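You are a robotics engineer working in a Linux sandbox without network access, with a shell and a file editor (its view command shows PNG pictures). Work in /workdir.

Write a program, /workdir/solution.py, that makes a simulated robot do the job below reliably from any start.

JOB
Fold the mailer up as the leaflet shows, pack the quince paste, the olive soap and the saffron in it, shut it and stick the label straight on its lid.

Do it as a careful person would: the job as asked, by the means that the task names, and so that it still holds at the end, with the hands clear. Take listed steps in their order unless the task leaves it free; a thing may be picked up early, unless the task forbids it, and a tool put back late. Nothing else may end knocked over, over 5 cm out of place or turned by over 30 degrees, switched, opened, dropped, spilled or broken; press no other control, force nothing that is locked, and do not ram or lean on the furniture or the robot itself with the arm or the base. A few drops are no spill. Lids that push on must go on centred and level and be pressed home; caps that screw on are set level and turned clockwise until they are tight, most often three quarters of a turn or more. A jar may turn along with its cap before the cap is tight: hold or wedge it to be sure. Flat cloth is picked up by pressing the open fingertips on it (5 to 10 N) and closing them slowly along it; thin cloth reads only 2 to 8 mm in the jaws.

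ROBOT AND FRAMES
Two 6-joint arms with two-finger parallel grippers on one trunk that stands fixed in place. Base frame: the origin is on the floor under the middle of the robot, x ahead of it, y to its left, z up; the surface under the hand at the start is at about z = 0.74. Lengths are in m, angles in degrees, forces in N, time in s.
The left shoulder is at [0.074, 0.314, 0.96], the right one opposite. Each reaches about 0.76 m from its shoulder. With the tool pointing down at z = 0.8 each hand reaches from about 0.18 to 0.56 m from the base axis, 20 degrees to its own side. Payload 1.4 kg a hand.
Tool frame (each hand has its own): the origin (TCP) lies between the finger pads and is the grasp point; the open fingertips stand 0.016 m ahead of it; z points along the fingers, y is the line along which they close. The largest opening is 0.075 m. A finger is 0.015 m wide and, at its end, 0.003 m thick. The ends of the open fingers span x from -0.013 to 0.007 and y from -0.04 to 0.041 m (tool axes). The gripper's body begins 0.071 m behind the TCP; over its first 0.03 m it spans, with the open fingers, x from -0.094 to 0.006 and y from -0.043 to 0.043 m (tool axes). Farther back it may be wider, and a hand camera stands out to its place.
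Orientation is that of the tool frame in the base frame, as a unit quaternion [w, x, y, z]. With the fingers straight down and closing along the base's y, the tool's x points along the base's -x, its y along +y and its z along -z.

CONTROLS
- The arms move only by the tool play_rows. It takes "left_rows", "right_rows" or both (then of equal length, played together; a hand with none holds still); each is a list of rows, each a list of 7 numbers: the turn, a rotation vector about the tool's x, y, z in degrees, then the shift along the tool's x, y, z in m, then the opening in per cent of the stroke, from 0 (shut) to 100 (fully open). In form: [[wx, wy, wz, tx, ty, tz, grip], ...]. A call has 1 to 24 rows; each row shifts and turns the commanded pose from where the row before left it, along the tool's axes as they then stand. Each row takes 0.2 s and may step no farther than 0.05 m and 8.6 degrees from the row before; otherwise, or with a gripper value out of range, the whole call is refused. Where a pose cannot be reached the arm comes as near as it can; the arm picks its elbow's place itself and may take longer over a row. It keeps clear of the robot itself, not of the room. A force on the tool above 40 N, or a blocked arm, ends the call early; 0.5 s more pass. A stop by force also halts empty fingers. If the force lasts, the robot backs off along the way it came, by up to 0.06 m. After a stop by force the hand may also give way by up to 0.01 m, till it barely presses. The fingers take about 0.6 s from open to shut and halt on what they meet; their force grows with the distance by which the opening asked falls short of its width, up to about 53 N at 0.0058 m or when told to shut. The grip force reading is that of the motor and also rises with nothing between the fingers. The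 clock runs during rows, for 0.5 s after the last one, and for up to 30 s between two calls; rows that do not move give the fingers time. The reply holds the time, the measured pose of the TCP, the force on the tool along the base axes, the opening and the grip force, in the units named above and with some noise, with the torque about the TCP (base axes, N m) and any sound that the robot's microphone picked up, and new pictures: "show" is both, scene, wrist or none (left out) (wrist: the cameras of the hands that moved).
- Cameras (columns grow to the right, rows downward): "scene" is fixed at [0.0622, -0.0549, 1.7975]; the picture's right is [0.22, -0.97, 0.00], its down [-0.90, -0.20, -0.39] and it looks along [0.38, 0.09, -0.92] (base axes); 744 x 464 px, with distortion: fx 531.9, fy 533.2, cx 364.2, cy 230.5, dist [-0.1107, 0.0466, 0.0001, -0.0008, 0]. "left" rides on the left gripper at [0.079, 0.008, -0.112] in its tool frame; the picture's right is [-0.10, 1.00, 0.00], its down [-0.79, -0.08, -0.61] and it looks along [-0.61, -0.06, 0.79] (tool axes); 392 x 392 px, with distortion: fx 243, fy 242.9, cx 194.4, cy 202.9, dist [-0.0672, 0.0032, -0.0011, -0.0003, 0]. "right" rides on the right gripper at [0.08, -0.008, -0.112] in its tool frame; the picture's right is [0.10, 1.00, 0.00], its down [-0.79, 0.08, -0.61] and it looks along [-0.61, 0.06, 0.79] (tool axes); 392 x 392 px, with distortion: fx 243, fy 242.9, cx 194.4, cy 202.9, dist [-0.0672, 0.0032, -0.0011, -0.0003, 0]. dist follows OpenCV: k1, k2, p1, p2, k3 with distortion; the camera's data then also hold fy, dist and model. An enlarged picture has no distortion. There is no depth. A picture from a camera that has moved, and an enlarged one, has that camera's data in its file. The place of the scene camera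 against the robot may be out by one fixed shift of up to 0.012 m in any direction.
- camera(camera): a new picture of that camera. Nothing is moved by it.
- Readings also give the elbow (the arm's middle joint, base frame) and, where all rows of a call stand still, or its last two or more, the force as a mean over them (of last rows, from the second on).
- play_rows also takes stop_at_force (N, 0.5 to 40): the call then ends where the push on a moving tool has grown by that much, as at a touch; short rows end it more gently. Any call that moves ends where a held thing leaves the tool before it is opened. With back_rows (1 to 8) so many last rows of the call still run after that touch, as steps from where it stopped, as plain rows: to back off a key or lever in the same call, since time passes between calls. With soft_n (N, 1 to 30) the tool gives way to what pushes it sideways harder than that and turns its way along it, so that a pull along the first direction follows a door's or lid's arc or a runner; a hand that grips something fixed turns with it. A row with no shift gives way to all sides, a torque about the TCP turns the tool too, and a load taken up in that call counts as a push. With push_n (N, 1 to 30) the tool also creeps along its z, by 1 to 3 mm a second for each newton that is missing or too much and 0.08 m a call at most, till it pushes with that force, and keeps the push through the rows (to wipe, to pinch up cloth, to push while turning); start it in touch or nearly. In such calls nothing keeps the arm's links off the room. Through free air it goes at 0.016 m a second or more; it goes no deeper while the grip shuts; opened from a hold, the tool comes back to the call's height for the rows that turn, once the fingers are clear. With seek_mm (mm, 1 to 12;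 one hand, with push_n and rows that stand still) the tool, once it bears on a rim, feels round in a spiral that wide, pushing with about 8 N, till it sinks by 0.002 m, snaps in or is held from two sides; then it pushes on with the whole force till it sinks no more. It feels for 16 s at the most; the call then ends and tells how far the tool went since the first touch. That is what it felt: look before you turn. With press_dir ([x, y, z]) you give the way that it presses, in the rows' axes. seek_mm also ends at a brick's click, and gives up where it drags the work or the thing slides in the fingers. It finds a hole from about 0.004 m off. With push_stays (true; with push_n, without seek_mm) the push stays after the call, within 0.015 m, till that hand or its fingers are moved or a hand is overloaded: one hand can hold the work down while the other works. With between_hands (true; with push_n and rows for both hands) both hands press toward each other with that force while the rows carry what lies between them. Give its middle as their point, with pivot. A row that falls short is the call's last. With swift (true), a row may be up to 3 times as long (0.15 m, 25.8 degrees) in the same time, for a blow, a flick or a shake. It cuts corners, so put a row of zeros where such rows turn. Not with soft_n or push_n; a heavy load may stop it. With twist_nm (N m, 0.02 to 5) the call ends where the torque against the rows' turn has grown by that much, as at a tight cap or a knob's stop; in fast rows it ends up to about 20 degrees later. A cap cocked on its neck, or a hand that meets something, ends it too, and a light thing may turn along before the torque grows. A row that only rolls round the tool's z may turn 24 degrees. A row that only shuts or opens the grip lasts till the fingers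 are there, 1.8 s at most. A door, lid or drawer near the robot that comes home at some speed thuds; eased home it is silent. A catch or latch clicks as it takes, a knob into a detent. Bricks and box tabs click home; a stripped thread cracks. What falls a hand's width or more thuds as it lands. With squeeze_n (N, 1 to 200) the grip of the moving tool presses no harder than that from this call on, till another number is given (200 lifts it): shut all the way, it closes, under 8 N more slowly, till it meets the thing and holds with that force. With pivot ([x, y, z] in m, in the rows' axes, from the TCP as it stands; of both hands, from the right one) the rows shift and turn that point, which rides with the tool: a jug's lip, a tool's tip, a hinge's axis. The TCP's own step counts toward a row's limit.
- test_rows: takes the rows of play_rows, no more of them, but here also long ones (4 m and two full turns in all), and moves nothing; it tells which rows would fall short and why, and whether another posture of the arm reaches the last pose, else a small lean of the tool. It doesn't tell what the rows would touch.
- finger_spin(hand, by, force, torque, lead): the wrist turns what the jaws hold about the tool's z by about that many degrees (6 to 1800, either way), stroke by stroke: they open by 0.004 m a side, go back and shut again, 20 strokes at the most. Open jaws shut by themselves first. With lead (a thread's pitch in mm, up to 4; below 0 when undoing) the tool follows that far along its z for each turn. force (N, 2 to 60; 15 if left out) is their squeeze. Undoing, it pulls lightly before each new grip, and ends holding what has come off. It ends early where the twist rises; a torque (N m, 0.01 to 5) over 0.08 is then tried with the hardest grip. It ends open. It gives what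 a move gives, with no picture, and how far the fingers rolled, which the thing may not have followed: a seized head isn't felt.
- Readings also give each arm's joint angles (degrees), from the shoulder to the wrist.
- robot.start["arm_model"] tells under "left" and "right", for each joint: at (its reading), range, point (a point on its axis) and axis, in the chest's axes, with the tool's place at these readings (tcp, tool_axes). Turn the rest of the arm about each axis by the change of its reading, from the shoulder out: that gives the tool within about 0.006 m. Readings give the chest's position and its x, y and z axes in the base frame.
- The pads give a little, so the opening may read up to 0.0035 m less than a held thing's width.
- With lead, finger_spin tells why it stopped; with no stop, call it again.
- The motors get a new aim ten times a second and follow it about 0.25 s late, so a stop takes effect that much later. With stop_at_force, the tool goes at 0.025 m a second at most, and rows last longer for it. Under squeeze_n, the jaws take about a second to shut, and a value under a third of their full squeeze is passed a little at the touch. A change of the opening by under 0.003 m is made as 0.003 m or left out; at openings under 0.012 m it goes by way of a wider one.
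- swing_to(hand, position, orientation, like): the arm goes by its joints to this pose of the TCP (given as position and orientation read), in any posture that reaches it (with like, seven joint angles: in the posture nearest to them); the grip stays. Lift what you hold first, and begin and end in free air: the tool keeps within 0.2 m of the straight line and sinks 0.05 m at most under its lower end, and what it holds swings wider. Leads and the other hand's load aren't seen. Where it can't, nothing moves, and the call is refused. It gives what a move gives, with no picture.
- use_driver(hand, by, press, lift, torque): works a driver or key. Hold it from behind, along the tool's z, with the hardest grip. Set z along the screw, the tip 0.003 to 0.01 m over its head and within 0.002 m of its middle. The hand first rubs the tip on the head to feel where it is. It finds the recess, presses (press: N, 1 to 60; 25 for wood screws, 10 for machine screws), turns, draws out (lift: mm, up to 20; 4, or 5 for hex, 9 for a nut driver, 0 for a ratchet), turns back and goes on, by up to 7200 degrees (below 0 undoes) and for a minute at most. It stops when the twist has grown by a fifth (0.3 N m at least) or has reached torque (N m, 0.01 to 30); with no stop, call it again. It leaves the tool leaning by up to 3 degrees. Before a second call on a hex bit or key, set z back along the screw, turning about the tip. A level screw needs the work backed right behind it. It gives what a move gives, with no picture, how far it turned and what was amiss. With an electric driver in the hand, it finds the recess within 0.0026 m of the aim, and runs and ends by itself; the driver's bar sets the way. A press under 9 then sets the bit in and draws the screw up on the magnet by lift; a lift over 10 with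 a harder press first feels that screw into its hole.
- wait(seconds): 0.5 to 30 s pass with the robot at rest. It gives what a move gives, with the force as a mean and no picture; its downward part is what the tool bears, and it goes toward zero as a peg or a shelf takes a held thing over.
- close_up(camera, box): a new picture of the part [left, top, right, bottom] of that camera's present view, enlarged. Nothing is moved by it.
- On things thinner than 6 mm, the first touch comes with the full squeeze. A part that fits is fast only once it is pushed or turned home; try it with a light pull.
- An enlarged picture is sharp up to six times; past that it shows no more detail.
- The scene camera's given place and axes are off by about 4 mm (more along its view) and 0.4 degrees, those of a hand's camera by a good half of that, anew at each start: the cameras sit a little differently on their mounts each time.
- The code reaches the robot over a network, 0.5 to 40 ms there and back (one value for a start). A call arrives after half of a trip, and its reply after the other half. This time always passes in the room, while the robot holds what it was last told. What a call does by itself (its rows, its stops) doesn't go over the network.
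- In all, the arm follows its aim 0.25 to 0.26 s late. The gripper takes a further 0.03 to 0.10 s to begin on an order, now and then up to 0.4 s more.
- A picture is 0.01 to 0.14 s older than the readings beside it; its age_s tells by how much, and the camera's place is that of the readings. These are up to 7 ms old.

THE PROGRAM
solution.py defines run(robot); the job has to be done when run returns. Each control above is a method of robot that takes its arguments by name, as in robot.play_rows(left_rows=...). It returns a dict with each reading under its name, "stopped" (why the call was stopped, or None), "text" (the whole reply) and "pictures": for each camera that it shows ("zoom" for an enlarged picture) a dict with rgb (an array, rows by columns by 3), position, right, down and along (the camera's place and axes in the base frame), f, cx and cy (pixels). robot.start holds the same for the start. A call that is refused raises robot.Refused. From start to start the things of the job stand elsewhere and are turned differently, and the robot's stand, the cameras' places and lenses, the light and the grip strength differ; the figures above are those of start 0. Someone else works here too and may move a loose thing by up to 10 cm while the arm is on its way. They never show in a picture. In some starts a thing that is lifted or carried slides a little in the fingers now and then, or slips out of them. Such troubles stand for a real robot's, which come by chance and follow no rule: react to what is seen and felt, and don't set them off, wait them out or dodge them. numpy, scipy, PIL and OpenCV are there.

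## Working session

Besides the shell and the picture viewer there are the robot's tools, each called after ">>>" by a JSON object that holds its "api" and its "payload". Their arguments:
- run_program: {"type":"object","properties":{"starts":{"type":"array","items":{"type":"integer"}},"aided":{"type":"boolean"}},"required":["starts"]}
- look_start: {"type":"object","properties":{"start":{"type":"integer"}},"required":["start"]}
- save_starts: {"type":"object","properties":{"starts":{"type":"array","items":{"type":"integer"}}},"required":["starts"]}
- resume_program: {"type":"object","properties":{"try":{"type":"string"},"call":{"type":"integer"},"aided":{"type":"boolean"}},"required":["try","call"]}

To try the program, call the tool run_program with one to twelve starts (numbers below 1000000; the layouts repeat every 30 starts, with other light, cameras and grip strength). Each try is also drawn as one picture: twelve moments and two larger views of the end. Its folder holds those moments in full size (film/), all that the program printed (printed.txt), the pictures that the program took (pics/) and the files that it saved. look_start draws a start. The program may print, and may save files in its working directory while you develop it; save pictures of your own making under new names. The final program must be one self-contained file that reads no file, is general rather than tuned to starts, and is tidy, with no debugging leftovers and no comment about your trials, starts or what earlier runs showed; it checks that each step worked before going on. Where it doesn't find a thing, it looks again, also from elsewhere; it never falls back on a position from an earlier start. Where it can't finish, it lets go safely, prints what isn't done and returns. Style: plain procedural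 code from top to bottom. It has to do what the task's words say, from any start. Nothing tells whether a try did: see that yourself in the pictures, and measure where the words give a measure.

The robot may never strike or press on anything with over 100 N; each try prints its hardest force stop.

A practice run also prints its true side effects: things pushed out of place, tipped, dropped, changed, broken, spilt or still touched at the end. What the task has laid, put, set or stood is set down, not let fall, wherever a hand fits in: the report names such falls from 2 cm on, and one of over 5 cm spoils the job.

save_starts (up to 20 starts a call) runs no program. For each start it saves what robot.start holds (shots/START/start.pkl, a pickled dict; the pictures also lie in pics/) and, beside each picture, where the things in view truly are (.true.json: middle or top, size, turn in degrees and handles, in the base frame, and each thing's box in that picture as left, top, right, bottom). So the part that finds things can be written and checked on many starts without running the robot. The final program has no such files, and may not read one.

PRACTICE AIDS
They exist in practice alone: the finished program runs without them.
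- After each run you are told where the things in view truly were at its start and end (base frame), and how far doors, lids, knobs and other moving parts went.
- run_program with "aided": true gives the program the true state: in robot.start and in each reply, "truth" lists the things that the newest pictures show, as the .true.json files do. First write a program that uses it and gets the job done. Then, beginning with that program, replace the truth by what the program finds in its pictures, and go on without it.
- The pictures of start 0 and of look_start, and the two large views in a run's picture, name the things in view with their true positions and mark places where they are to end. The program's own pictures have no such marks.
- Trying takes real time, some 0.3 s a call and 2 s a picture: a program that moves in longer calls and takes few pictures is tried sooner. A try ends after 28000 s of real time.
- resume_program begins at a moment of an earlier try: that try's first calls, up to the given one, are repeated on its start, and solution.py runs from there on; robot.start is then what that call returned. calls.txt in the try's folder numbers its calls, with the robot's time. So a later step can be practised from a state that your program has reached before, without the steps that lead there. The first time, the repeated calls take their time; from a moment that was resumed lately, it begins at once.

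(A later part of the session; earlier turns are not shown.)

```bash
cd /workdir; cat src/6_fold.py
```

```text
# ---------------------------------------------------------------- laying the blank out

WORK_PLACE = level(0.41, 0.10, 0)
MOST_TURN = 48
ROOM = cv2.distanceTransform(1 - blank_mask(0, 0.4, 0.002), cv2.DIST_L2, 5) * 0.002
FINGERS = np.array([(x, y, -d) for d in np.arange(0, 0.07, 0.002) for x in np.linspace(0.006, -0.008 - 0.67 * d, 5)
                    for y in np.array([-1, 1]) * np.interp(d, [0, 0.03, 0.07], [0.003, 0.007, 0.022])])


def next_place(obstacles):
    """Where one stroke should take the blank: on towards the work place, and clear of the obstacles."""
    def cost(goal):
        cells = [apply(np.linalg.inv(M), obstacles)[:, 1::-1] / 0.002 + 200 for M in between(S["M"], goal, 5)]
        room = np.array([ROOM[tuple(np.int32(np.clip(c, 0, 400)).T)].min() for c in cells])
        distance, angle = apart(goal, WORK_PLACE)
        return 4 * np.maximum(0.02 - room, 0).sum() + distance * np.interp(angle, [10, 40], [1, 0.4]) + 0.003 * angle
    yaw = yaw_of(S["M"])
    turns = np.clip(-yaw, -MOST_TURN, MOST_TURN) * np.array([1, 0.6, 0.3, 0])
    goals = [level(x, y, yaw + turn) for x in np.arange(0.32, 0.48, 0.015) for y in np.arange(0.0, 0.21, 0.02)
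             for turn in turns]
    return min((goal for goal in goals if apart(S["M"], goal)[0] < 0.13), key=cost)


def drag(goal, force=8):
    """Slides and turns the blank with a fingertip of each hand pressed on it; as they slip, they turn farther."""
    start, turn = S["M"], np.clip(1.5 * yaw_of(np.linalg.inv(S["M"]) @ goal), -MOST_TURN, MOST_TURN)
    goal = level(*goal[:2, 3], yaw_of(start) + turn)
    ahead, down, ways = np.clip(0.38 - min(start[0, 3], goal[0, 3]), 0, 0.05), [], []
    for hand in HANDS:
        spot = start[:3, :3].T @ rot(UP, 12 - turn / 2) @ [ahead, -0.095 * SIGN[hand], CARD / 2]
        points = np.array([apply(M, spot) for M in [start, *between(start, goal, 8)]])
        out = (points - shoulder(hand)) * [1, 1, 0]
        lean = max(0.1, 3 * (np.linalg.norm(out, axis=1).max() - 0.44))
        R = tool_axes(lean * unit(out.mean(0)) + 0.1 * SIGN[hand] * Y - UP, -X)
        down.append(resting(frame(R, points[0])))
        ways.append([(resting(frame(R, b)), force * (0.55 * start[:3, :3].T @ unit(b - a) - UP))
                     for a, b in zip(points, points[1:])])
    fly("left", *(raised(T, 0.04) for T in down), gap=0.0)
    go("left", *([T, (T, -force * UP)] for T in down))
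    go("left", *ways, step=0.012, hold=2)
    go("left", *([aimed(hand), raised(aimed(hand), 0.04)] for hand in HANDS), step=0.02)
    park()


def lay_out():
    """Brings the blank to the work place, its lid to the left, and refines the arms' calibration there."""
    obstacles = np.vstack([find_leaflet(), *(rim(*thing) for thing in S["things"].values())])
    find_blank()
    for _ in range(14):
        goal = next_place(obstacles)
        if np.all(np.less(apart(S["M"], goal), (0.015, 7))):
            break
        drag(goal)
        if find_blank() and np.all(np.less(apart(S["M"], WORK_PLACE), (0.03, 10))):
            break
    require(np.all(np.less(apart(S["M"], WORK_PLACE), (0.035, 10))), "the blank can't be brought to the work place")
    for hand in HANDS:
        sight(hand, VIEWS[3:])


# ---------------------------------------------------------------- the front and back walls

def press(hand, spot, pointing, force, via=(0, -0.02, 0.06), camera=-X):
    """Holds the card down with the shut fingers."""
    T = resting(at(spot, pointing, camera))
    fly(hand, shifted(T, via), gap=0.0)
    go(hand, [raised(T, 0.01), T, (raised(T, -0.001), -force * UP)], step=0.015)


def unpress(hand, via=(0, -0.02, 0.07)):
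    T = aimed(hand)
    go(hand, [T, raised(T, 0.012), shifted(T, via)], step=0.025)


def against(name, angles, spot, R):
    """The pose in which the shut fingers just touch the panel's outer face at spot, and the way into that face."""
    F = panel_frames({**S["angles"], **angles})[name]
    points = FINGERS @ (F[:3, :3].T @ R).T + [*spot, 0]
    depth = max(p[2] for p in points if within(name, p)) + CARD / 2
    return S["M"] @ frame(R, apply(F, [*spot, -depth])), F[:3, 2]


def sweep(name, spot, keys, axes, step=8):
    """A way that pushes a panel round its crease; each key is its angle, the force and what `axes` takes."""
    keys, way = np.array(keys, float), []
    for a, b in zip(keys, keys[1:]):
        for angle, force, *attitude in np.linspace(a, b, int(abs(b[0] - a[0]) / step) + 2)[bool(way):]:
            T, inward = against(name, {name: angle}, spot, axes(*attitude))
            way.append((T, force * inward))
    return way


def break_crease(name, along, length, hand="left", angle=55):
    """Lifts a flat flap: one finger pins its crease, the other grips its edge, and the hand rolls over."""
    _, point, axis, _ = PANELS[name]
    out, crease = np.cross(UP, axis), point + along * X
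    pointing, arm = -UP - 0.05 * out, S[hand]
    inner = -np.sign(tool_axes(pointing, -X)[:, 1] @ out)

    def astride(gap, height):
        return finger(at(crease + (gap / 2 - 0.0005) * out + height * UP, pointing, -X), x=-0.001)

    def rolled(degrees):
        load = np.interp(degrees, [20, 45], [1, 0.55]) * (-22 * UP - out)
        return turned(astride(length, 0), crease - 0.002 * out, axis, degrees), load
    wide = min(length + 0.011, STROKE)
    fly(hand, astride(wide - 0.007, 0.03), gap=wide)
    arm["contact"] = np.array([-0.001, 0, 0])
    low = astride(wide - 0.007, 0)
    go(hand, [raised(low, 0.007), raised(low, 0.003), low, (low, -UP), (low, -12 * UP)])
    arm["contact"] = np.array([-0.001, inner * length / 4, 0])
    go(hand, (astride(length, 0), -14 * UP), gap=0.0, squeeze_n=8, hold=2)
    go(hand, rolled(0), squeeze_n=12, hold=2)
    arm["contact"] = np.array([-0.001, inner * (length / 2 + 0.002), 0])
    go(hand, [rolled(b) for b in (0, 3, 6, 9, 12, 14)])
    go(hand, [rolled(b) for b in (14, 14, 17, 20, 23, 26, 30, *np.linspace(35, angle, 4))], squeeze_n=18, hold=3)
    go(hand, turned(astride(length + 0.008, 0.003), crease, axis, angle), gap=STROKE, squeeze_n=200, hold=1)
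    arm["contact"] = np.zeros(3)
    fly(hand, turned(astride(length + 0.008, 0.06), crease, axis, angle / 2))
    stand_by()


def fold(name, usual, least, action, tries=3):
    """Repeats the action till the crease is seen to rest at the least angle; `usual` is where it is looked for."""
    for _ in range(tries):
        if S["angles"].setdefault(name, 0) < least:
            action()
            see({name: usual})
    require(S["angles"][name] >= least, f"the {name} doesn't stay folded")


def lift_flaps():
    """Leaves the front wall and the tuck flap standing off the table, so that a finger can get under them."""
    fold("front", 22, 15, lambda: break_crease("front", -0.045, 0.0643), tries=5)
    fold("tuck", 20, 14, lambda: break_crease("tuck", 0.0, 0.0589), tries=5)


def behind_back(radius, angle, force, inward=0.0, steep=0.55):
    """The left fingers at this radius and angle from the back wall's crease, pushing round it."""
    r = rot(X, angle) @ Y
    return at([0.02, 0.054, 0] + radius * r, [0.4, -0.75, -steep], -X), force * np.cross(X, r) - inward * r


def tuck_grip(back, tuck, radius=0.033, lid=0.0):
    """The left hand's pose that pinches the tuck flap from its free edge."""
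    F = panel_frames({"back": back, "lid": lid, "tuck": tuck})["tuck"]
    return S["M"] @ F @ frame(tool_axes([0.5, -0.87, 0], -X), [-0.015, 0.2237 + radius, 0])


def pinch_tuck():
    back, lid, tuck = (S["angles"].get(name, 0.0) for name in ("back", "lid", "tuck"))
    end = tuck_grip(back, 30, lid=lid)
    way = [frame(end[:3, :3], tuck_grip(back, tuck, radius, lid)[:3, 3]) for radius in (0.095, 0.07, 0.052)]
    fly("left", raised(way[0], 0.015), gap=0.026)
    go("left", [way[0], way[1], (way[2], NO_FORCE, 0.026), (end, NO_FORCE, 0.018)], hold=1)
    go("left", end, gap=0.0, squeeze_n=200, hold=1)
    require(opening("left") > 0.001, "the tuck flap is not between the fingers")


def raise_back():
    """Draws the tuck flap up and pulls the lid taut by it, so that only the back wall's crease gives."""
    def drawn(angle, pull=0.0, bend=0.0, gap=0.0):
        r = rot(X, angle) @ Y
        return tuck_grip(angle, np.interp(angle, [0, 60], [30, 5])), pull * r + bend * np.cross(X, r), gap
    start = max(S["angles"].get("back", 0.0) + 0.6 * S["angles"].get("lid", 0.0), 0.0)
    press("right", (-0.02, 0.022, CARD / 2), [0.05, 0.6, -0.8], 20)
    pinch_tuck()
    go("left", [drawn(start, 3), drawn(start + 4, 5, 0.5), *(drawn(a, 5, 1.7) for a in np.linspace(start + 12, 102, 10))],
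       (aimed("right"), -20 * UP - 2 * Y), step=0.016, hold=3)
    require(opening("left") > 0.001, "the tuck flap has left the fingers")
    go("left", [drawn(90, 1, 0.7), drawn(75, 0, 0.3), drawn(55)], step=0.025)
    go("left", [drawn(55, gap=0.02)] * 2 + [backed(drawn(55)[0], 0.045)], step=0.02)
    S["angles"].update(back=52, lid=0, tuck=15)


def crease_back():
    """Bends the back wall far over, so that it springs back to upright."""
    fly("left", behind_back(0.25, 33, 0, 0, 0.4)[0], gap=0.0)
    go("left", [behind_back(0.14, 28, 0, 0, 0.3), behind_back(0.054, 36, 0, 0, 0.3)], step=0.025)
    if S["right"]["push"].any():
        unpress("right", (0, -0.03, 0.02))
    else:
        fly("right", at([-0.04, -0.06, 0.09], [0.45, 0.7, -0.63], -X))
    press("right", (-0.04, -0.03, CARD / 2), [0.45, 0.7, -0.63], 14, (0, -0.005, 0.02))
    go("left", [behind_back(*key) for key in ((0.054, 80, 2.5, 1, 0.4), (0.054, 100, 4.5, 1, 0.55), (0.055, 115, 4.5, 1, 0.8),
                                              (0.055, 125, 4.5, 1, 0.8), (0.055, 132, 4.5, 1, 0.8))])
    go("left", [behind_back(0.057, 138, 8, 1, 0.8), behind_back(0.057, 147, 16, -2, 0.9)], (aimed("right"), -6 * UP),
       step=0.004, hold=3)
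    for force in (20, 24, 28):
        go("left", behind_back(0.057, 150, force, -3, 0.9), hold=5)
        if fingertip("left")[2] < 0.027:
            break
    pause(4)
    go("left", [behind_back(0.055, angle, force, 0, 0.7)
                for angle, force in ((140, 4), (125, 2), (110, 1), (95, 0), (80, 0), (70, 0))], step=0.012)
    go("left", backed(aimed("left"), 0.08), step=0.03)
    unpress("right")
    stand_by()


def fold_back_wall():
    S["angles"] = {"back": 0, "lid": 0, **S["angles"]}
    if S["angles"]["back"] < 42:
        if S["angles"]["back"] + S["angles"]["lid"] < 8:
            lift_flaps()
        raise_back()
    crease_back()
    see({"back": 88, "lid": -12, "tuck": 15, "left back ear": -35, "right back ear": -35})
    require(S["angles"]["back"] > 65, "the back wall doesn't stay up")


def pass_the_lid():
    """Takes the left hand over the upright lid if it is behind it."""
    if fingertip("left")[1] > 0.12:
        fly("left", [at([-0.1, 0.22, 0.27], [0.5, -0.2, -0.8], -X), at([-0.1, -0.01, 0.25], [0.5, 0, -0.8], -X)])


def push_front_wall(top=148):
    """Holds the floor down and bends the front wall far over, so that it springs back to upright."""
    def way(keys, step=8):
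        return sweep("front", (0.05, -0.108), keys, lambda y, z: tool_axes([0.1, y, z], -X), step)
    start, steep, flat = S["angles"]["front"], (0.57, -0.82), (0.75, -0.66)
    pass_the_lid()
    press("left", (-0.035, 0.018, CARD / 2), [0.4, 0.08, -0.85], 22)
    rising = way([(start, 0, *steep), (start + 20, 3.5, *steep), (max(70, start + 30), 4.5, *steep), (133, 4.5, *flat)], 6)
    fly("right", shifted(rising[0][0], [0, -0.015, 0.05]), gap=0.0)
    go("right", [shifted(rising[0][0], -0.014 * Y), rising[0][0]], step=0.012)
    go("right", rising)
    go("right", way([(133, 4.5, *flat), (140, 9, *flat), (top, 18, *flat)], 4), (aimed("left"), -10 * UP), hold=3)
    pause(3)
    go("right", way([(top, 14, *flat), (138, 4, *flat), (100, 0, *flat), (65, 0, *flat)], 15), step=0.012)
    go("right", backed(aimed("right"), 0.07), step=0.03)
    unpress("left", (0, -0.02, 0.1))
    fly("left", at([-0.13, -0.01, 0.26], [0.5, 0, -0.8], -X), standby("right"), hold=1)


def fold_front_wall():
    S["angles"].update({"left front ear": -28, "right front ear": -28})
    fold("front", 86, 68, push_front_wall, tries=2)


# ---------------------------------------------------------------- holding and carrying the mailer

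def pinch(hand, x=0.055, lean=0.6, wall=88, height=0.036):
    """Takes hold of the front wall, which the hand will keep at the angle `wall` once the mailer is set down."""
    s = SIGN[hand]

    def grip(angle):
        return panel_frames({"front": angle})["front"] @ frame(tool_axes([-s * lean, 1, 0], s * X), [s * x, -0.054 - height, 0])
    loose = grip(S["angles"]["front"])
    fly(hand, shifted(S["M"] @ loose, [0, -0.007, 0.06]), gap=0.034)
    go(hand, S["M"] @ loose, step=0.015)
    go(hand, S["M"] @ loose, gap=0.0, squeeze_n=200, hold=1)
    require(opening(hand) > 0.001, "the front wall is not between the fingers")
    S["held"], S["angles"]["front"] = (hand, loose, grip(wall)), wall


def follow():
    """Takes the mailer's pose from the hand that holds it."""
    hand, _, firm = S["held"]
    T = pose(hand)
    yaw = yaw_of(T @ np.linalg.inv(firm))
    S["M"] = level(*(T[:3, 3] - rot(UP, yaw) @ firm[:3, 3])[:2], yaw)


def carry(goal, rise=0.01):
    """Carries the mailer just clear of the table and holds it down at the goal."""
    hand, loose, firm = S["held"]
    way = [raised(M @ loose, rise) for M in [S["M"], *between(S["M"], goal, 8)]]
    down = [raised(goal @ loose, 0.004), goal @ loose, *((goal @ firm, -force * UP) for force in (1, 4, 8))]
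    go(hand, [aimed(hand), *way, *down], step=0.015, turn=6, hold=1)
    require(opening(hand) > 0.001, "the mailer has left the fingers")
    follow()


def let_go():
    hand, _, firm = S["held"]
    go(hand, S["M"] @ firm)
    go(hand, aimed(hand), gap=0.019, hold=1)
    go(hand, backed(aimed(hand), 0.06), step=0.025)
    S["held"] = None


def hand_over(hand, goal, **grip):
    """Lets the mailer go, looks where it stands, takes it with this hand and sets it down at the goal."""
    if S["held"]:
        let_go()
    stand_by()
    see()
    pinch(hand, **grip)
    carry(goal)


def turn_to_robot():
    pass_the_lid()
    pinch("left", 0.045, 0.35)
    carry(level(0.42, 0.15, -98))


# ---------------------------------------------------------------- the ears and the side walls

def leaning(s, outward, back, camera):
    """Tool axes for the mailer's side s: the hand leans outward and to the back; camera is that one's bearing."""
    mirror = np.array([s, 1, 1])
    return tool_axes(-mirror * [*np.tan(np.radians([outward, back])), 1], mirror * (rot(UP, camera) @ X))


def push_ear(hand, wall):
    """Bends an ear far in, so that it springs back to square."""
    s, name = SIGN[hand], f"{hand} {wall} ear"
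    start = S["angles"][name]
    if wall == "back":
        spot, first = (0.124 * s, 0.071), (50, -5, 272) if start < 10 else (48, -30, 250)
        keys = [(20, 2, 52, -10, 260), (45, 2.3, 48, -30, 250), (65, 2.5, 45, -38, 250), (100, 2.6, 38, -48, 250),
                (125, 2.7, 36, -50, 258), (155, 2.8, 30, -50, 268)]
    else:
        spot, first = (0.125 * s, -0.087), (34, -7, 330)
        keys = [(20, 2, *first), (65, 2.3, *first), (110, 2.3, *first), (150, 2.3, *first)]
    forth = [(start - 18, 0, *first), (start, 0, *first), *(key for key in keys if key[0] > start + 10)]
    back = [keys[-1], *((angle, 0, *attitude) for angle, _, *attitude in keys[-2::-1] if angle > 60)]
    way = sweep(name, spot, forth, lambda *attitude: leaning(s, *attitude))
    fly(hand, shifted(backed(way[0][0], 0.035), [0.01 * s, 0, 0.03]), gap=0.0)
    go(hand, way[0][0], step=0.02)
    go(hand, way, step=0.01, feel=hand)
    pause(2)
    go(hand, sweep(name, spot, back, lambda *attitude: leaning(s, *attitude), 15), step=0.015)
    go(hand, backed(aimed(hand), 0.06), step=0.03)
    fly(hand, standby(hand), hold=1)


def fold_ears(hand):
    ears = [f"{hand} {wall} ear" for wall in ("back", "front")]
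    see({ear: S["angles"][ear] for ear in ears})
    for ear in ears:
        fold(ear, 87, 66, lambda: push_ear(hand, ear.split()[1]), tries=2)


def stand_back_wall_up(hand):
    """Draws the lid forward by its wing; the back wall has to be upright for a side to close over its ear."""
    s, start = SIGN[hand], np.clip(S["angles"]["back"] + S["angles"]["lid"] / 2 - 12, 60, 72)
    way = [against(f"{hand} wing", {"back": angle, "lid": -10}, (0.127 * s, 0.178), leaning(s, 54, -18, 284))[0]
           for angle in np.linspace(start, 90, 5)]
    fly(hand, shifted(way[0], [0.035 * s, 0, 0.02]), gap=0.0)
    go(hand, way, step=0.015, hold=1)
    go(hand, [way[0], shifted(way[0], [0.035 * s, 0, 0.02])], step=0.012)


def roll_side(hand):
    """Tips the mailer to get under its side flap, pushes that up, and rolls it in over the ears with open jaws."""
    s, (holder, loose, firm) = SIGN[hand], S["held"]

    def tip(x, z, lean, force=(0, 0), gap=0.0, y=-0.008):
        R = leaning(s, lean, np.interp(lean, [15, 45], [-26, -15]), np.interp(lean, [40, 48], [270, 290]))
        T = finger(S["M"] @ frame(R, [s * x, y, z]), y=-np.sign(R[0, 1]) * s * gap / 2)
        return T, np.array([s * force[0], 0, force[1]]), gap

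    def circling(centre, radius, angle, lean, force, gap=0.0, back=0.0):
        c, d = cos_sin(angle)
        return tip(centre[0] + radius * c, centre[1] + radius * d, lean, (-force * d - back, force * c), gap)

    def rolled(angle, lean, back=4):
        radius = np.interp(angle, [160, 220], [0.04, 0.046])
        gap = (0.008 - radius * cos_sin(angle)[0]) / cos_sin(lean)[0]
        return circling((0.088, 0.067), radius, angle, lean, 4, min(gap, STROKE), back)

    def tipped(angle):
        return turned(S["M"] @ firm, -0.093 * s * X, -s * Y, angle), -6 * UP
    outer, top, inner = (S["angles"].setdefault(f"{hand} {part}", 0) for part in ("outer", "top", "inner"))
    rising = [((0.093, 0), 0.104, angle, lean, 1.2, gap)
              for angle, lean, gap in ((38, 48, 0), (50, 48, 0), (62, 48, 0), (72, 47, 0.03), (82, 45, 0.06), (92, 44, STROKE))]
    over = [((0.089, 0.067), 0.04, angle, 44, force, STROKE) for angle, force in ((105, 2), (120, 3), (135, 3.5), (150, 4))]
    if top + inner > 70:
        rising, over = [], [((0.089 + out, 0.067 + out / 3), 0.04, 150, 44, 0, STROKE) for out in (0.06, 0.03)] + over[-1:]
        fly(hand, raised(circling(*over[0])[0], 0.03), gap=STROKE)
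    elif outer > 28:
        fly(hand, tip(0.26, 0.04, 48)[0], gap=0.0)
        go(hand, tip(0.195, 0.025, 48), step=0.015)
    else:
        fly(hand, tip(0.24, 0.046, 48, y=-0.022)[0], gap=0.0)
        go(holder, [tipped(angle) for angle in (0, 5, 10, 16)], step=0.015, hold=1)
        go(hand, tip(0.198, 0.042, 48, y=-0.015), step=0.015)
        go(hand, [tip(0.194, 0.046, 48, (0, 0.5)), tip(0.192, 0.05, 48, (0, 1)), tip(0.19, 0.053, 48, (-0.5, 1.2)),
                  tip(0.187, 0.055, 48, (-0.5, 1.2))],
           [tipped(11), tipped(7), tipped(3), (S["M"] @ firm, s * X - 10 * UP)], step=0.003)
    follow()
    rising, over = ([circling(*key) for key in keys] for keys in (rising, over))
    go(hand, rising + over, (S["M"] @ firm, 2 * s * X - 11 * UP), step=0.006, feel=hand)
    go(hand, [rolled(*key) for key in ((162, 44, 1), (174, 42, 2), (186, 38, 3), (198, 31), (210, 24), (222, 16), (235, 8, 3))],
       step=0.005)


def clicked(side):
    """Whether a click has been heard since the rolling of this side began."""
    return S["clicks"] > S[side].get("clicks", np.inf)


def latch_side(hand):
    """Squeezes the rolled side upright, then draws it down in a light grip till its tabs click into their slots."""
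    s = SIGN[hand]

    def jaws(z, force, gap, lean=0):
        place = [s * (0.0947 - max(gap, 0.01) / 2), -0.008, z]
        return S["M"] @ frame(leaning(s, lean, -26, 270), place), -s * X * (gap > 0.015) - force * UP, gap
    go(hand, jaws(0.014, 2, 0.037), (aimed(OTHER[hand]), -12 * UP), step=0.004, hold=1, squeeze_n=200)
    pause(3)
    moves = [([jaws(0.015, -0.5, gap)], 200) for gap in np.arange(0.0305, 0.014, -0.0031)]
    for lean in (0, -8) * 5:
        moves += [([jaws(0.017, 0, 0)] * 3, 200), ([jaws(0.017, 0, 0.014)] * 2 + [jaws(0.034, 0, 0.014)], 200),
                  ([jaws(0.034, 0, 0)] * 4 + [jaws(0.034, 4, 0), jaws(0.018, 5, 0, lean)], 4)]
    for way, squeeze in moves:
        if not clicked(hand):
            go(hand, way, step=0.003, hold=1, squeeze_n=squeeze)
    free = jaws(0.02, 0, 0)[0]
    go(hand, [(free, NO_FORCE, 0.026)] * 3 + [raised(free, 0.072)], step=0.025, squeeze_n=200)
    fly(hand, standby(hand), hold=1)
    require(clicked(hand), f"the {hand} side's tabs don't click")


def fold_side(hand, goal, **grip):
    """Folds the ears of one side in and rolls the side over them, while the other hand holds the mailer at the goal."""
    if not clicked(hand):
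        hand_over(OTHER[hand], goal, **grip)
        if S["angles"].get(f"{hand} outer", 0) < 28:
            fold_ears(hand)
        stand_back_wall_up(hand)
        S[hand]["clicks"] = S["clicks"]
        roll_side(hand)
        S["angles"].update({f"{hand} outer": 52, f"{hand} top": 54, f"{hand} inner": 62})
        latch_side(hand)
    S["latched"].append(hand)
    S["angles"].update({"back": 90, "front": 90, f"{hand} front ear": 90, f"{hand} back ear": 90,
                        f"{hand} outer": 90, f"{hand} top": 80, f"{hand} inner": 99})


def fold_right_side():
    fold_side("right", level(0.42, 0.15, -98))


def fold_left_side():
    fold_side("left", level(0.42, 0.11, -86), x=0.045, wall=90)
```

```bash
cd /workdir; cat src/7_close.py src/8_run.py
```

```text
# ---------------------------------------------------------------- packing and shutting

LID_HINGE = np.array([0.053, 0.065])
LID_LENGTH = 0.1047


def pack_cartons():
    """The quince paste pushes the soap over to the left, and the saffron pushes both."""
    hand_over("right", level(0.40, 0.12, -112), x=0.045, wall=90)
    let_go()
    park()
    for name, xs in zip(CARTONS, ((-0.032, -0.032, -0.032), (0.026, 0.026, 0.006), (0.048, 0.056, 0.041))):
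        if not inside(name):
            S["things"].update({"mailer": (S["M"], (0.19, 0.115, 0.066)),
                                "lid": (S["M"] @ shift(0.075 * Y), (0.28, 0.04, 0.23))})
            pack(name, xs)


def lid_frame(panel, **angles):
    """Where the flat blank's frame lies for the lid or a flap of it, the back wall being upright."""
    return S["M"] @ panel_frames({**S["angles"], "back": 91, **angles})[panel]


def wing_axes(hand):
    s, (c, d) = SIGN[hand], cos_sin(50)
    return tool_axes([-s * d, -c, 0], s * X)


def break_wing(hand):
    """Pinches a wing and rolls it in: while its crease is whole, a push would rather bend the lid."""
    wing = f"{hand} wing"

    def grip(angle):
        return lid_frame(wing, **{wing: angle}) @ frame(wing_axes(hand), [0.114 * SIGN[hand], 0.17, 0])
    start = S["angles"][wing]
    fly(hand, backed(grip(start), 0.06), gap=0.036)
    go(hand, grip(start), step=0.02)
    go(hand, grip(start), gap=0.0, squeeze_n=200, hold=1)
    require(opening(hand) > 0.001, f"the {wing} is not between the fingers")
    go(hand, [grip(angle) for angle in np.linspace(start, 72, 7)[1:]], turn=6, hold=3)
    go(hand, [grip(55), grip(38)], turn=7)
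    go(hand, [(grip(38), NO_FORCE, 0.03)] * 2 + [backed(grip(38), 0.055)], step=0.02)


def push_wing(hand):
    """Pushes a wing in with one finger and squeezes it flat on the lid, so that it springs back to square."""
    s, held, lid, R = SIGN[hand], aimed(OTHER[hand]), lid_frame("lid"), wing_axes(hand)

    def tip(angle, gap, force=0.0):
        (c, d), radius = cos_sin(angle), np.interp(angle, [60, 110], [0.034, 0.042])
        depth = radius * d + np.interp(angle, [0, 20, 50, 90, 140], [-0.005, 0.004, 0.002, 0.001, 0.004])
        point = [s * (0.0865 + radius * c + 0.0015 * d), np.interp(angle, [40, 80], [0.166, 0.176]), depth - gap / 2]
        return lid @ frame(R, point), S["M"][:3, :3].T @ lid[:3, :3] @ [-s * force * d, 0, force * c], gap
    if S["angles"][f"{hand} wing"] < 25:
        break_wing(hand)
    start = tip(0, 0.03)[0]
    fly(hand, shifted(backed(start, 0.03), [0.01 * s, 0, 0.02]), gap=0.03)
    go(hand, start, (held, -16 * UP), step=0.02)
    go(hand, [tip(25, 0.045), tip(45, 0.06, 0.8), tip(58, 0.07, 1.4), *(tip(a, 0.07, 2) for a in (72, 85, 100, 115, 130))],
       feel=hand)
    go(hand, [tip(140, 0.056, 1.5), (lid @ frame(R, [0.046 * s, 0.178, 0.005]), -s * X, 0.0)], step=0.003, hold=3,
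       squeeze_n=200)
    pause(3)
    go(hand, [tip(140, 0.056)] + [tip(angle, 0.07) for angle in (120, 100, 80)])
    go(hand, shifted(backed(aimed(hand), 0.04), [0.02 * s, 0, 0.02]), (held, -8 * UP), step=0.03)
    fly(hand, standby(hand), hold=1)


def fold_wings():
    for hand, goal, grip in (("left", level(0.41, 0.07, -78), dict(x=0.045)),
                             ("right", level(0.41, 0.10, -98), dict(x=0.04, lean=1.1, height=0.045))):
        if S["angles"].get(f"{hand} wing", 0) < 86:
            hand_over(OTHER[hand], goal, wall=89.5, **grip)
            see()
            fold(f"{hand} wing", 98, 86, lambda: push_wing(hand), tries=2)


def on_tuck(lid, tuck, x=0.04, radius=0.038):
    """The right hand's pose that pinches the tuck flap from its right corner."""
    c, d = cos_sin(42)
    return lid_frame("tuck", lid=lid, tuck=tuck) @ frame(tool_axes([-d, -c, 0], X), [x, 0.2237 + radius, 0])


def bend_tuck():
    """Pinches the tuck flap and rolls it in past square; the right hand keeps it there."""
    lid, tuck = S["angles"]["lid"], S["angles"]["tuck"] + 3
    start = on_tuck(lid, tuck)
    fly("right", backed(start, 0.07), gap=0.052)
    go("right", start, step=0.02)
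    go("right", start, gap=0.0, squeeze_n=200, hold=1)
    require(opening("right") > 0.001, "the tuck flap is not between the fingers")
    go("right", [(on_tuck(np.interp(t, [0, 0.7], [lid, -21]), tuck + t * (108 - tuck)), min(3 * t, 1) * (2 * Y - 6 * UP))
                 for t in np.linspace(0, 1, 13)[1:]], step=0.01, turn=6)


def ridge_axes(lid):
    return leaning(-1, 45, np.interp(lid, [-20, 0, 25, 50, 62, 80, 90], [10, 7, -6, -22, -25, 0, 5]), 0)


def astride_ridge(lid, tuck, radius, force, extra=0.0):
    """The left jaws over the ridge of lid and tuck flap: one finger on the flap at this radius, one behind the lid."""
    m, n, R = np.array(cos_sin(lid)), np.array(cos_sin(lid + tuck)), ridge_axes(lid)
    p = LID_HINGE + LID_LENGTH * np.array([-m[1], m[0]]) + radius * np.array([-n[1], n[0]]) + CARD / 2 * n
    gap = min(((LID_HINGE - p) @ m + CARD / 2) / abs(R[1:, 1] @ m) + extra, STROKE)
    return finger(S["M"] @ frame(R, [-0.012, *p]), 0.006, -np.sign(R[1, 1]) * gap / 2), np.array([0, *force]), gap


def on_lid(lid, force, gap=0.044):
    """The left hand's rear finger on the lid near the ridge."""
    m, R = np.array(cos_sin(lid)), ridge_axes(lid)
    p = LID_HINGE + (LID_LENGTH - 0.033) * np.array([-m[1], m[0]]) + CARD / 2 * m
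    return finger(S["M"] @ frame(R, [-0.012, *p]), 0.006, np.sign(R[1, 1]) * gap / 2), -force * UP, gap


def take_over_tuck():
    """The left jaws come down over the ridge and keep the flap bent, and the right hand leaves."""
    first = astride_ridge(-17, 106, 0.047, (0, 0), 0.016)
    fly("left", [S["M"] @ frame(leaning(-1, 40, -12, 0), [-0.1, -0.02, 0.2]), shifted(first[0], [-0.03, 0, 0.025])], gap=0.068)
    go("left", [first, astride_ridge(-17, 110, 0.047, (0.2, -4), 0.008)])
    go("right", aimed("right"))
    go("right", aimed("right"), gap=0.012, hold=1)
    go("right", [on_tuck(-21, 105, 0.05, 0.07), on_tuck(-21, 95, 0.08, 0.085)], step=0.015)
    fly("right", standby("right"))


def lower_lid():
    """Swings the lid down till the tuck flap is inside the front wall."""
    go("left", [astride_ridge(*key) for key in (
        (-10, 114, 0.047, (0.5, -4.8), 0.002), (0, 114, 0.047, (0.6, -4.6)), (12, 114, 0.047, (0.6, -4.5)),
        (25, 114, 0.047, (1, -4.5)), (38, 114, 0.047, (1.2, -4.2)), (50, 114, 0.047, (1.5, -4)),
        (56, 114, 0.046, (1.5, -4)), (63, 114, 0.044, (1.5, -4.2)))], step=0.005, hold=1)
    go("left", [on_lid(72, 4.5), on_lid(80, 4.5), on_lid(90, 5)], step=0.004)


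def press_lid():
    """Presses the lid home; while it stops short, it is worked to either side in turn."""
    home, _, gap = on_lid(90, 0)
    for sideways in (0, 3, -3, 4, -4, 5, -5, 5, -5):
        go("left", [(home, -4 * UP, gap), (home, sideways * X - 10 * UP, gap)], hold=5)
        if pose("left")[2, 3] < home[2, 3] + 0.003:
            break
        go("left", [(home, -2 * UP, gap), raised(home, 0.016)])
    go("left", [aimed("left"), raised(home, 0.02), shifted(home, [0, -0.02, 0.09])])


def shut_lid():
    if S["angles"]["lid"] > 70:
        fly("left", shifted(on_lid(75, 0)[0], [0, -0.02, 0.06]), gap=0.044)
        go("left", on_lid(75, 0))
    else:
        if S["held"] and S["held"][0] == "left":
            carry(level(0.41, 0.10, -90))
        else:
            hand_over("left", level(0.41, 0.10, -90), x=0.04, lean=1.1, wall=89.5, height=0.045)
        see()
        bend_tuck()
        let_go()
        take_over_tuck()
        lower_lid()
    press_lid()
    stand_by()
    S["angles"]["tuck"] = 88
    see({"lid": 88})
    require(S["angles"]["lid"] > 86, "the lid doesn't stay shut")


# ---------------------------------------------------------------- the label

LABEL_PLACE = np.array([0.017, 0.0, 0.064])


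def label_grip(pitch, turn):
    """The hand's pose on the label's free end, in the label's frame: the jaws' plane is pitched, the hand turned in it."""
    return frame(rot(X, -pitch) @ rot(UP, turn) @ tool_axes(Y, X), [0, -0.029, 0.003])


def laying(turn, slope, pitch, height=0.0):
    """The hand's pose with the label's far end over its place on the lid and its near end raised by the slope."""
    far = LABEL_PLACE + [0, 0.042, height]
    return S["M"] @ frame(label_grip(pitch, turn)[:3, :3], far + rot(X, -slope) @ (-0.071 * Y))


def label_near(L, least):
    """The label's pose if the scene camera shows that share of it near L, else None."""
    seen = fit_thing("label", scene_of(apply(L, corners(SIZES["label"])), 0.04), L, least)
    return seen and seen[0]


def take_label():
    """Pinches the end that overhangs the feeder and peels the label off; returns the hand's turn on it."""
    L = find("label")
    grips = [(pitch, turn) for pitch in (30, 40, 50) for turn in (-15, 0, -25, 15)]

    def awkwardness(grip):
        way = [L @ shift([0, -back, up]) @ label_grip(*grip) for back, up in ((0.02, 0.1), (0.03, 0.03), (0, 0), (0, 0.11))]
        miss = max(best_joints("right", T)[1] for T in (*way, laying(grip[1], 8, 30)))
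        return max(miss, 0.5), not fits("right", way[2], 0.03, but=["label", "feeder"])
    pitch, turn = min(grips, key=awkwardness)

    def moved(back, up):
        return L @ shift([0, -back, up]) @ label_grip(pitch, turn)
    fly("right", [moved(0.02, 0.1), moved(0.03, 0.03)], gap=0.034)
    go("right", [moved(0.022, 0), moved(0, 0)], step=0.01, hold=1)
    go("right", moved(0, 0), gap=0.0, squeeze_n=15, hold=2)
    go("right", [moved(-0.003, 0.012), moved(-0.008, 0.03), moved(-0.01, 0.055)], step=0.004)
    go("right", moved(0, 0.11), step=0.015)
    fly("right", laying(turn, 30, 30, 0.05))
    require(label_near(L, 0.75) is None, "the label stays on its feeder")
    return turn


def lay_label(turn):
    """Lays the label down from its far end on; the left hand keeps it there while the right slides off the glue."""
    go("right", laying(turn, 30, 30, 0.015), hold=3)
    drooping = hinge(-0.029 * Y, X, -4)
    due = S["M"] @ shift(LABEL_PLACE + [0, 0.042, 0.015]) @ hinge(0 * X, X, -30) @ shift(-0.042 * Y) @ drooping
    seen, mend = label_near(due, 0.55), np.eye(4)
    if seen is not None:
        flat = level(*due[:2, 3], yaw_of(due))
        error = np.linalg.inv(flat) @ seen
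        mend = flat @ level(-error[0, 3], 0, -yaw_of(error), 0) @ np.linalg.inv(flat)
    go("right", mend @ laying(turn, 30, 30, 0.008), hold=1)
    go("right", [mend @ laying(turn, slope, max(slope, 26)) for slope in (30, 20, 12, 8)], step=0.004, hold=1)
    press("left", LABEL_PLACE + 0.016 * Y, [0.6, -0.25, -0.8], 7, (0, 0, 0.04), camera=0.3 * Y - X)
    end = aimed("right")
    go("right", end, gap=0.006, hold=2)
    go("right", [shifted(end, [0, -0.016, 0.002]), shifted(end, [0, -0.026, 0.004])], step=0.004)
    unpress("left", (-0.05, 0.02, 0.04))
    go("right", [shifted(end, [0.01, -0.028, 0.025]), shifted(end, [0.1, -0.01, 0.06])], step=0.02)
    fly("right", parked("right"))


def press_label():
    """Dabs the label down along its whole length."""
    def over(y, height):
        return finger(at(LABEL_PLACE + [0, y, height], [0.05, 0.25, -1], -Y), x=0.006)
    fly("left", over(0.012, 0.02), gap=0.03)
    for y in (0.012, -0.001, -0.013, -0.025, -0.037, 0.025, 0.037):
        go("left", [over(y, 0.008), over(y, 0.002), over(y, 0), *[(over(y, -0.001), -8 * UP)] * 3, over(y, 0), over(y, 0.008)],
           step=0.012)
    go("left", over(0, 0.05), step=0.02)
    park()


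def stick_label():
    place = S["M"] @ shift(LABEL_PLACE)
    park()
    if label_near(place, 0.6) is None:
        lay_label(take_label())
    press_label()
    seen = label_near(place, 0.6)
    if seen is None:
        fly("left", standby("left"), hold=1)
        seen, _ = fit_thing("label", snapshot("left"), place, 0.6) or (None, None)
        park()
    require(seen is not None, "the label is not on the lid")
    require(apart(seen, place)[1] < 6, "the label is askew")


# ---------------------------------------------------------------- the job

STEPS = [(survey, "find the mailer"),
         (clear_table, "clear the place of work"),
         (lay_out, "lay the blank out"),
         (lift_flaps, "break the first creases"),
         (fold_back_wall, "fold the back wall"),
         (fold_front_wall, "fold the front wall"),
         (turn_to_robot, "turn the mailer"),
         (fold_right_side, "fold the right side"),
         (fold_left_side, "fold the left side"),
         (pack_cartons, "pack the cartons"),
         (fold_wings, "fold the wings"),
         (shut_lid, "shut the lid"),
         (stick_label, "stick the label on")]


def retreat(hand):
    """Brings a hand up over the mailer's height and out to its own side."""
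    T = aimed(hand)
    spot = np.clip(T[:2, 3], (0.27, -0.4), (0.42, 0.5))
    highs = [frame(P[:3, :3], [*spot, TABLE + height]) for height in (0.27, 0.23, 0.19) for P in (T, standby(hand), parked(hand))]
    fly(hand, [high for high in highs if best_joints(hand, high)[1] < 1][:1] + [parked(hand)], hold=1)


def withdraw():
    """Takes all force off, lets go of everything and brings the hands well clear of the mailer."""
    if S["load"]:
        put_back(S["load"])
    for hand in sorted(HANDS, key=lambda hand: bool(S["held"]) and hand == S["held"][0]):
        T, gap = pose(hand), min(opening(hand) + 0.014, STROKE)
        start_afresh(hand)
        for move in (lambda: settle(hand), lambda: go(hand, T, gap=gap, hold=2, squeeze_n=200),
                     lambda: go(hand, backed(T, 0.06), step=0.015), lambda: retreat(hand)):
            try:
                move()
            except Trouble as trouble:
                print(f"The {hand} hand is hindered: {trouble}.")
    S.update(held=None, load=None)


def take_stock():
    """Looks afresh at a mailer that is partly folded."""
    if S["angles"]:
        stand_by()
        see({name: S["angles"][name] for name in loose_creases()})


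def attempt(step, tries=3):
    """Runs a step, and again from where things stand if it fails; tells whether it is done."""
    for again in range(tries):
        try:
            if again:
                take_stock()
            step()
            return True
        except Trouble as trouble:
            print(f"Trouble: {trouble}.")
            withdraw()
    return False


def run(robot):
    begin(robot)
    for k, (step, _) in enumerate(STEPS):
        if not attempt(step):
            print(f"Not done: {', '.join(name for _, name in STEPS[k:])}.")
            return
    print("The mailer is folded, packed, shut and labelled.")
```

```bash
cd /workdir; ls runs | tail -14; grep -n "pick\|set_aside\|shove" runs/102_start49/log.txt | cut -c1-260 | head -30
```

```text
098_start59
101_start53
102_start30
102_start32
102_start33
102_start38
102_start41
102_start45
102_start46
102_start49
102_start53
102_start55
102_start56
102_start58
9:.pick(olive soap,left,180,45,0) @47-55 57s False (740,128,-25.3) in box[-128.1,266.2,77.0] z0.749 t0
13:.pick(olive soap,left,180,55,0) @64-74 72s True (732,126,-26.3) in box[-124.5,258.8,76.0] z0.844 t2
17:.pick(quince paste,left,0,20,0) @95-105 96s True (462,407,-129.3) in box[-342.1,-64.5,-27.0] z0.859 t0
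21:.pick(saffron,right,270,55,15) @126-140 126s False (713,-118,51.7) in box[117.9,291.9,154.0] z0.748 t0
25:.pick(saffron,right,270,55,15) @149-163 146s False (713,-117,52.7) in box[116.9,291.7,155.0] z0.748 t0
29:.pick(saffron,right,270,55,15) @172-186 166s False (714,-113,55.7) in box[112.8,291.8,158.0] z0.748 t0
33:.pick(saffron,right,270,55,15) @195-205 181s True (709,-112,70.7) in box[112.9,286.7,173.0] z0.848 t2
93:..pick(olive soap,left,0,28) @785-795 781s True (375,492,0.7) in box[-367.6,-123.3,106.0] z0.863 t0
98:..pick(quince paste,left,0,28) @825-835 818s True (473,492,-157.3) in box[-393.0,-28.7,-52.0] z0.858 t1
103:..pick(saffron,right,270,15) @867-877 858s True (388,-216,136.7) in box[312.1,75.4,-118.0] z0.864 t1
```

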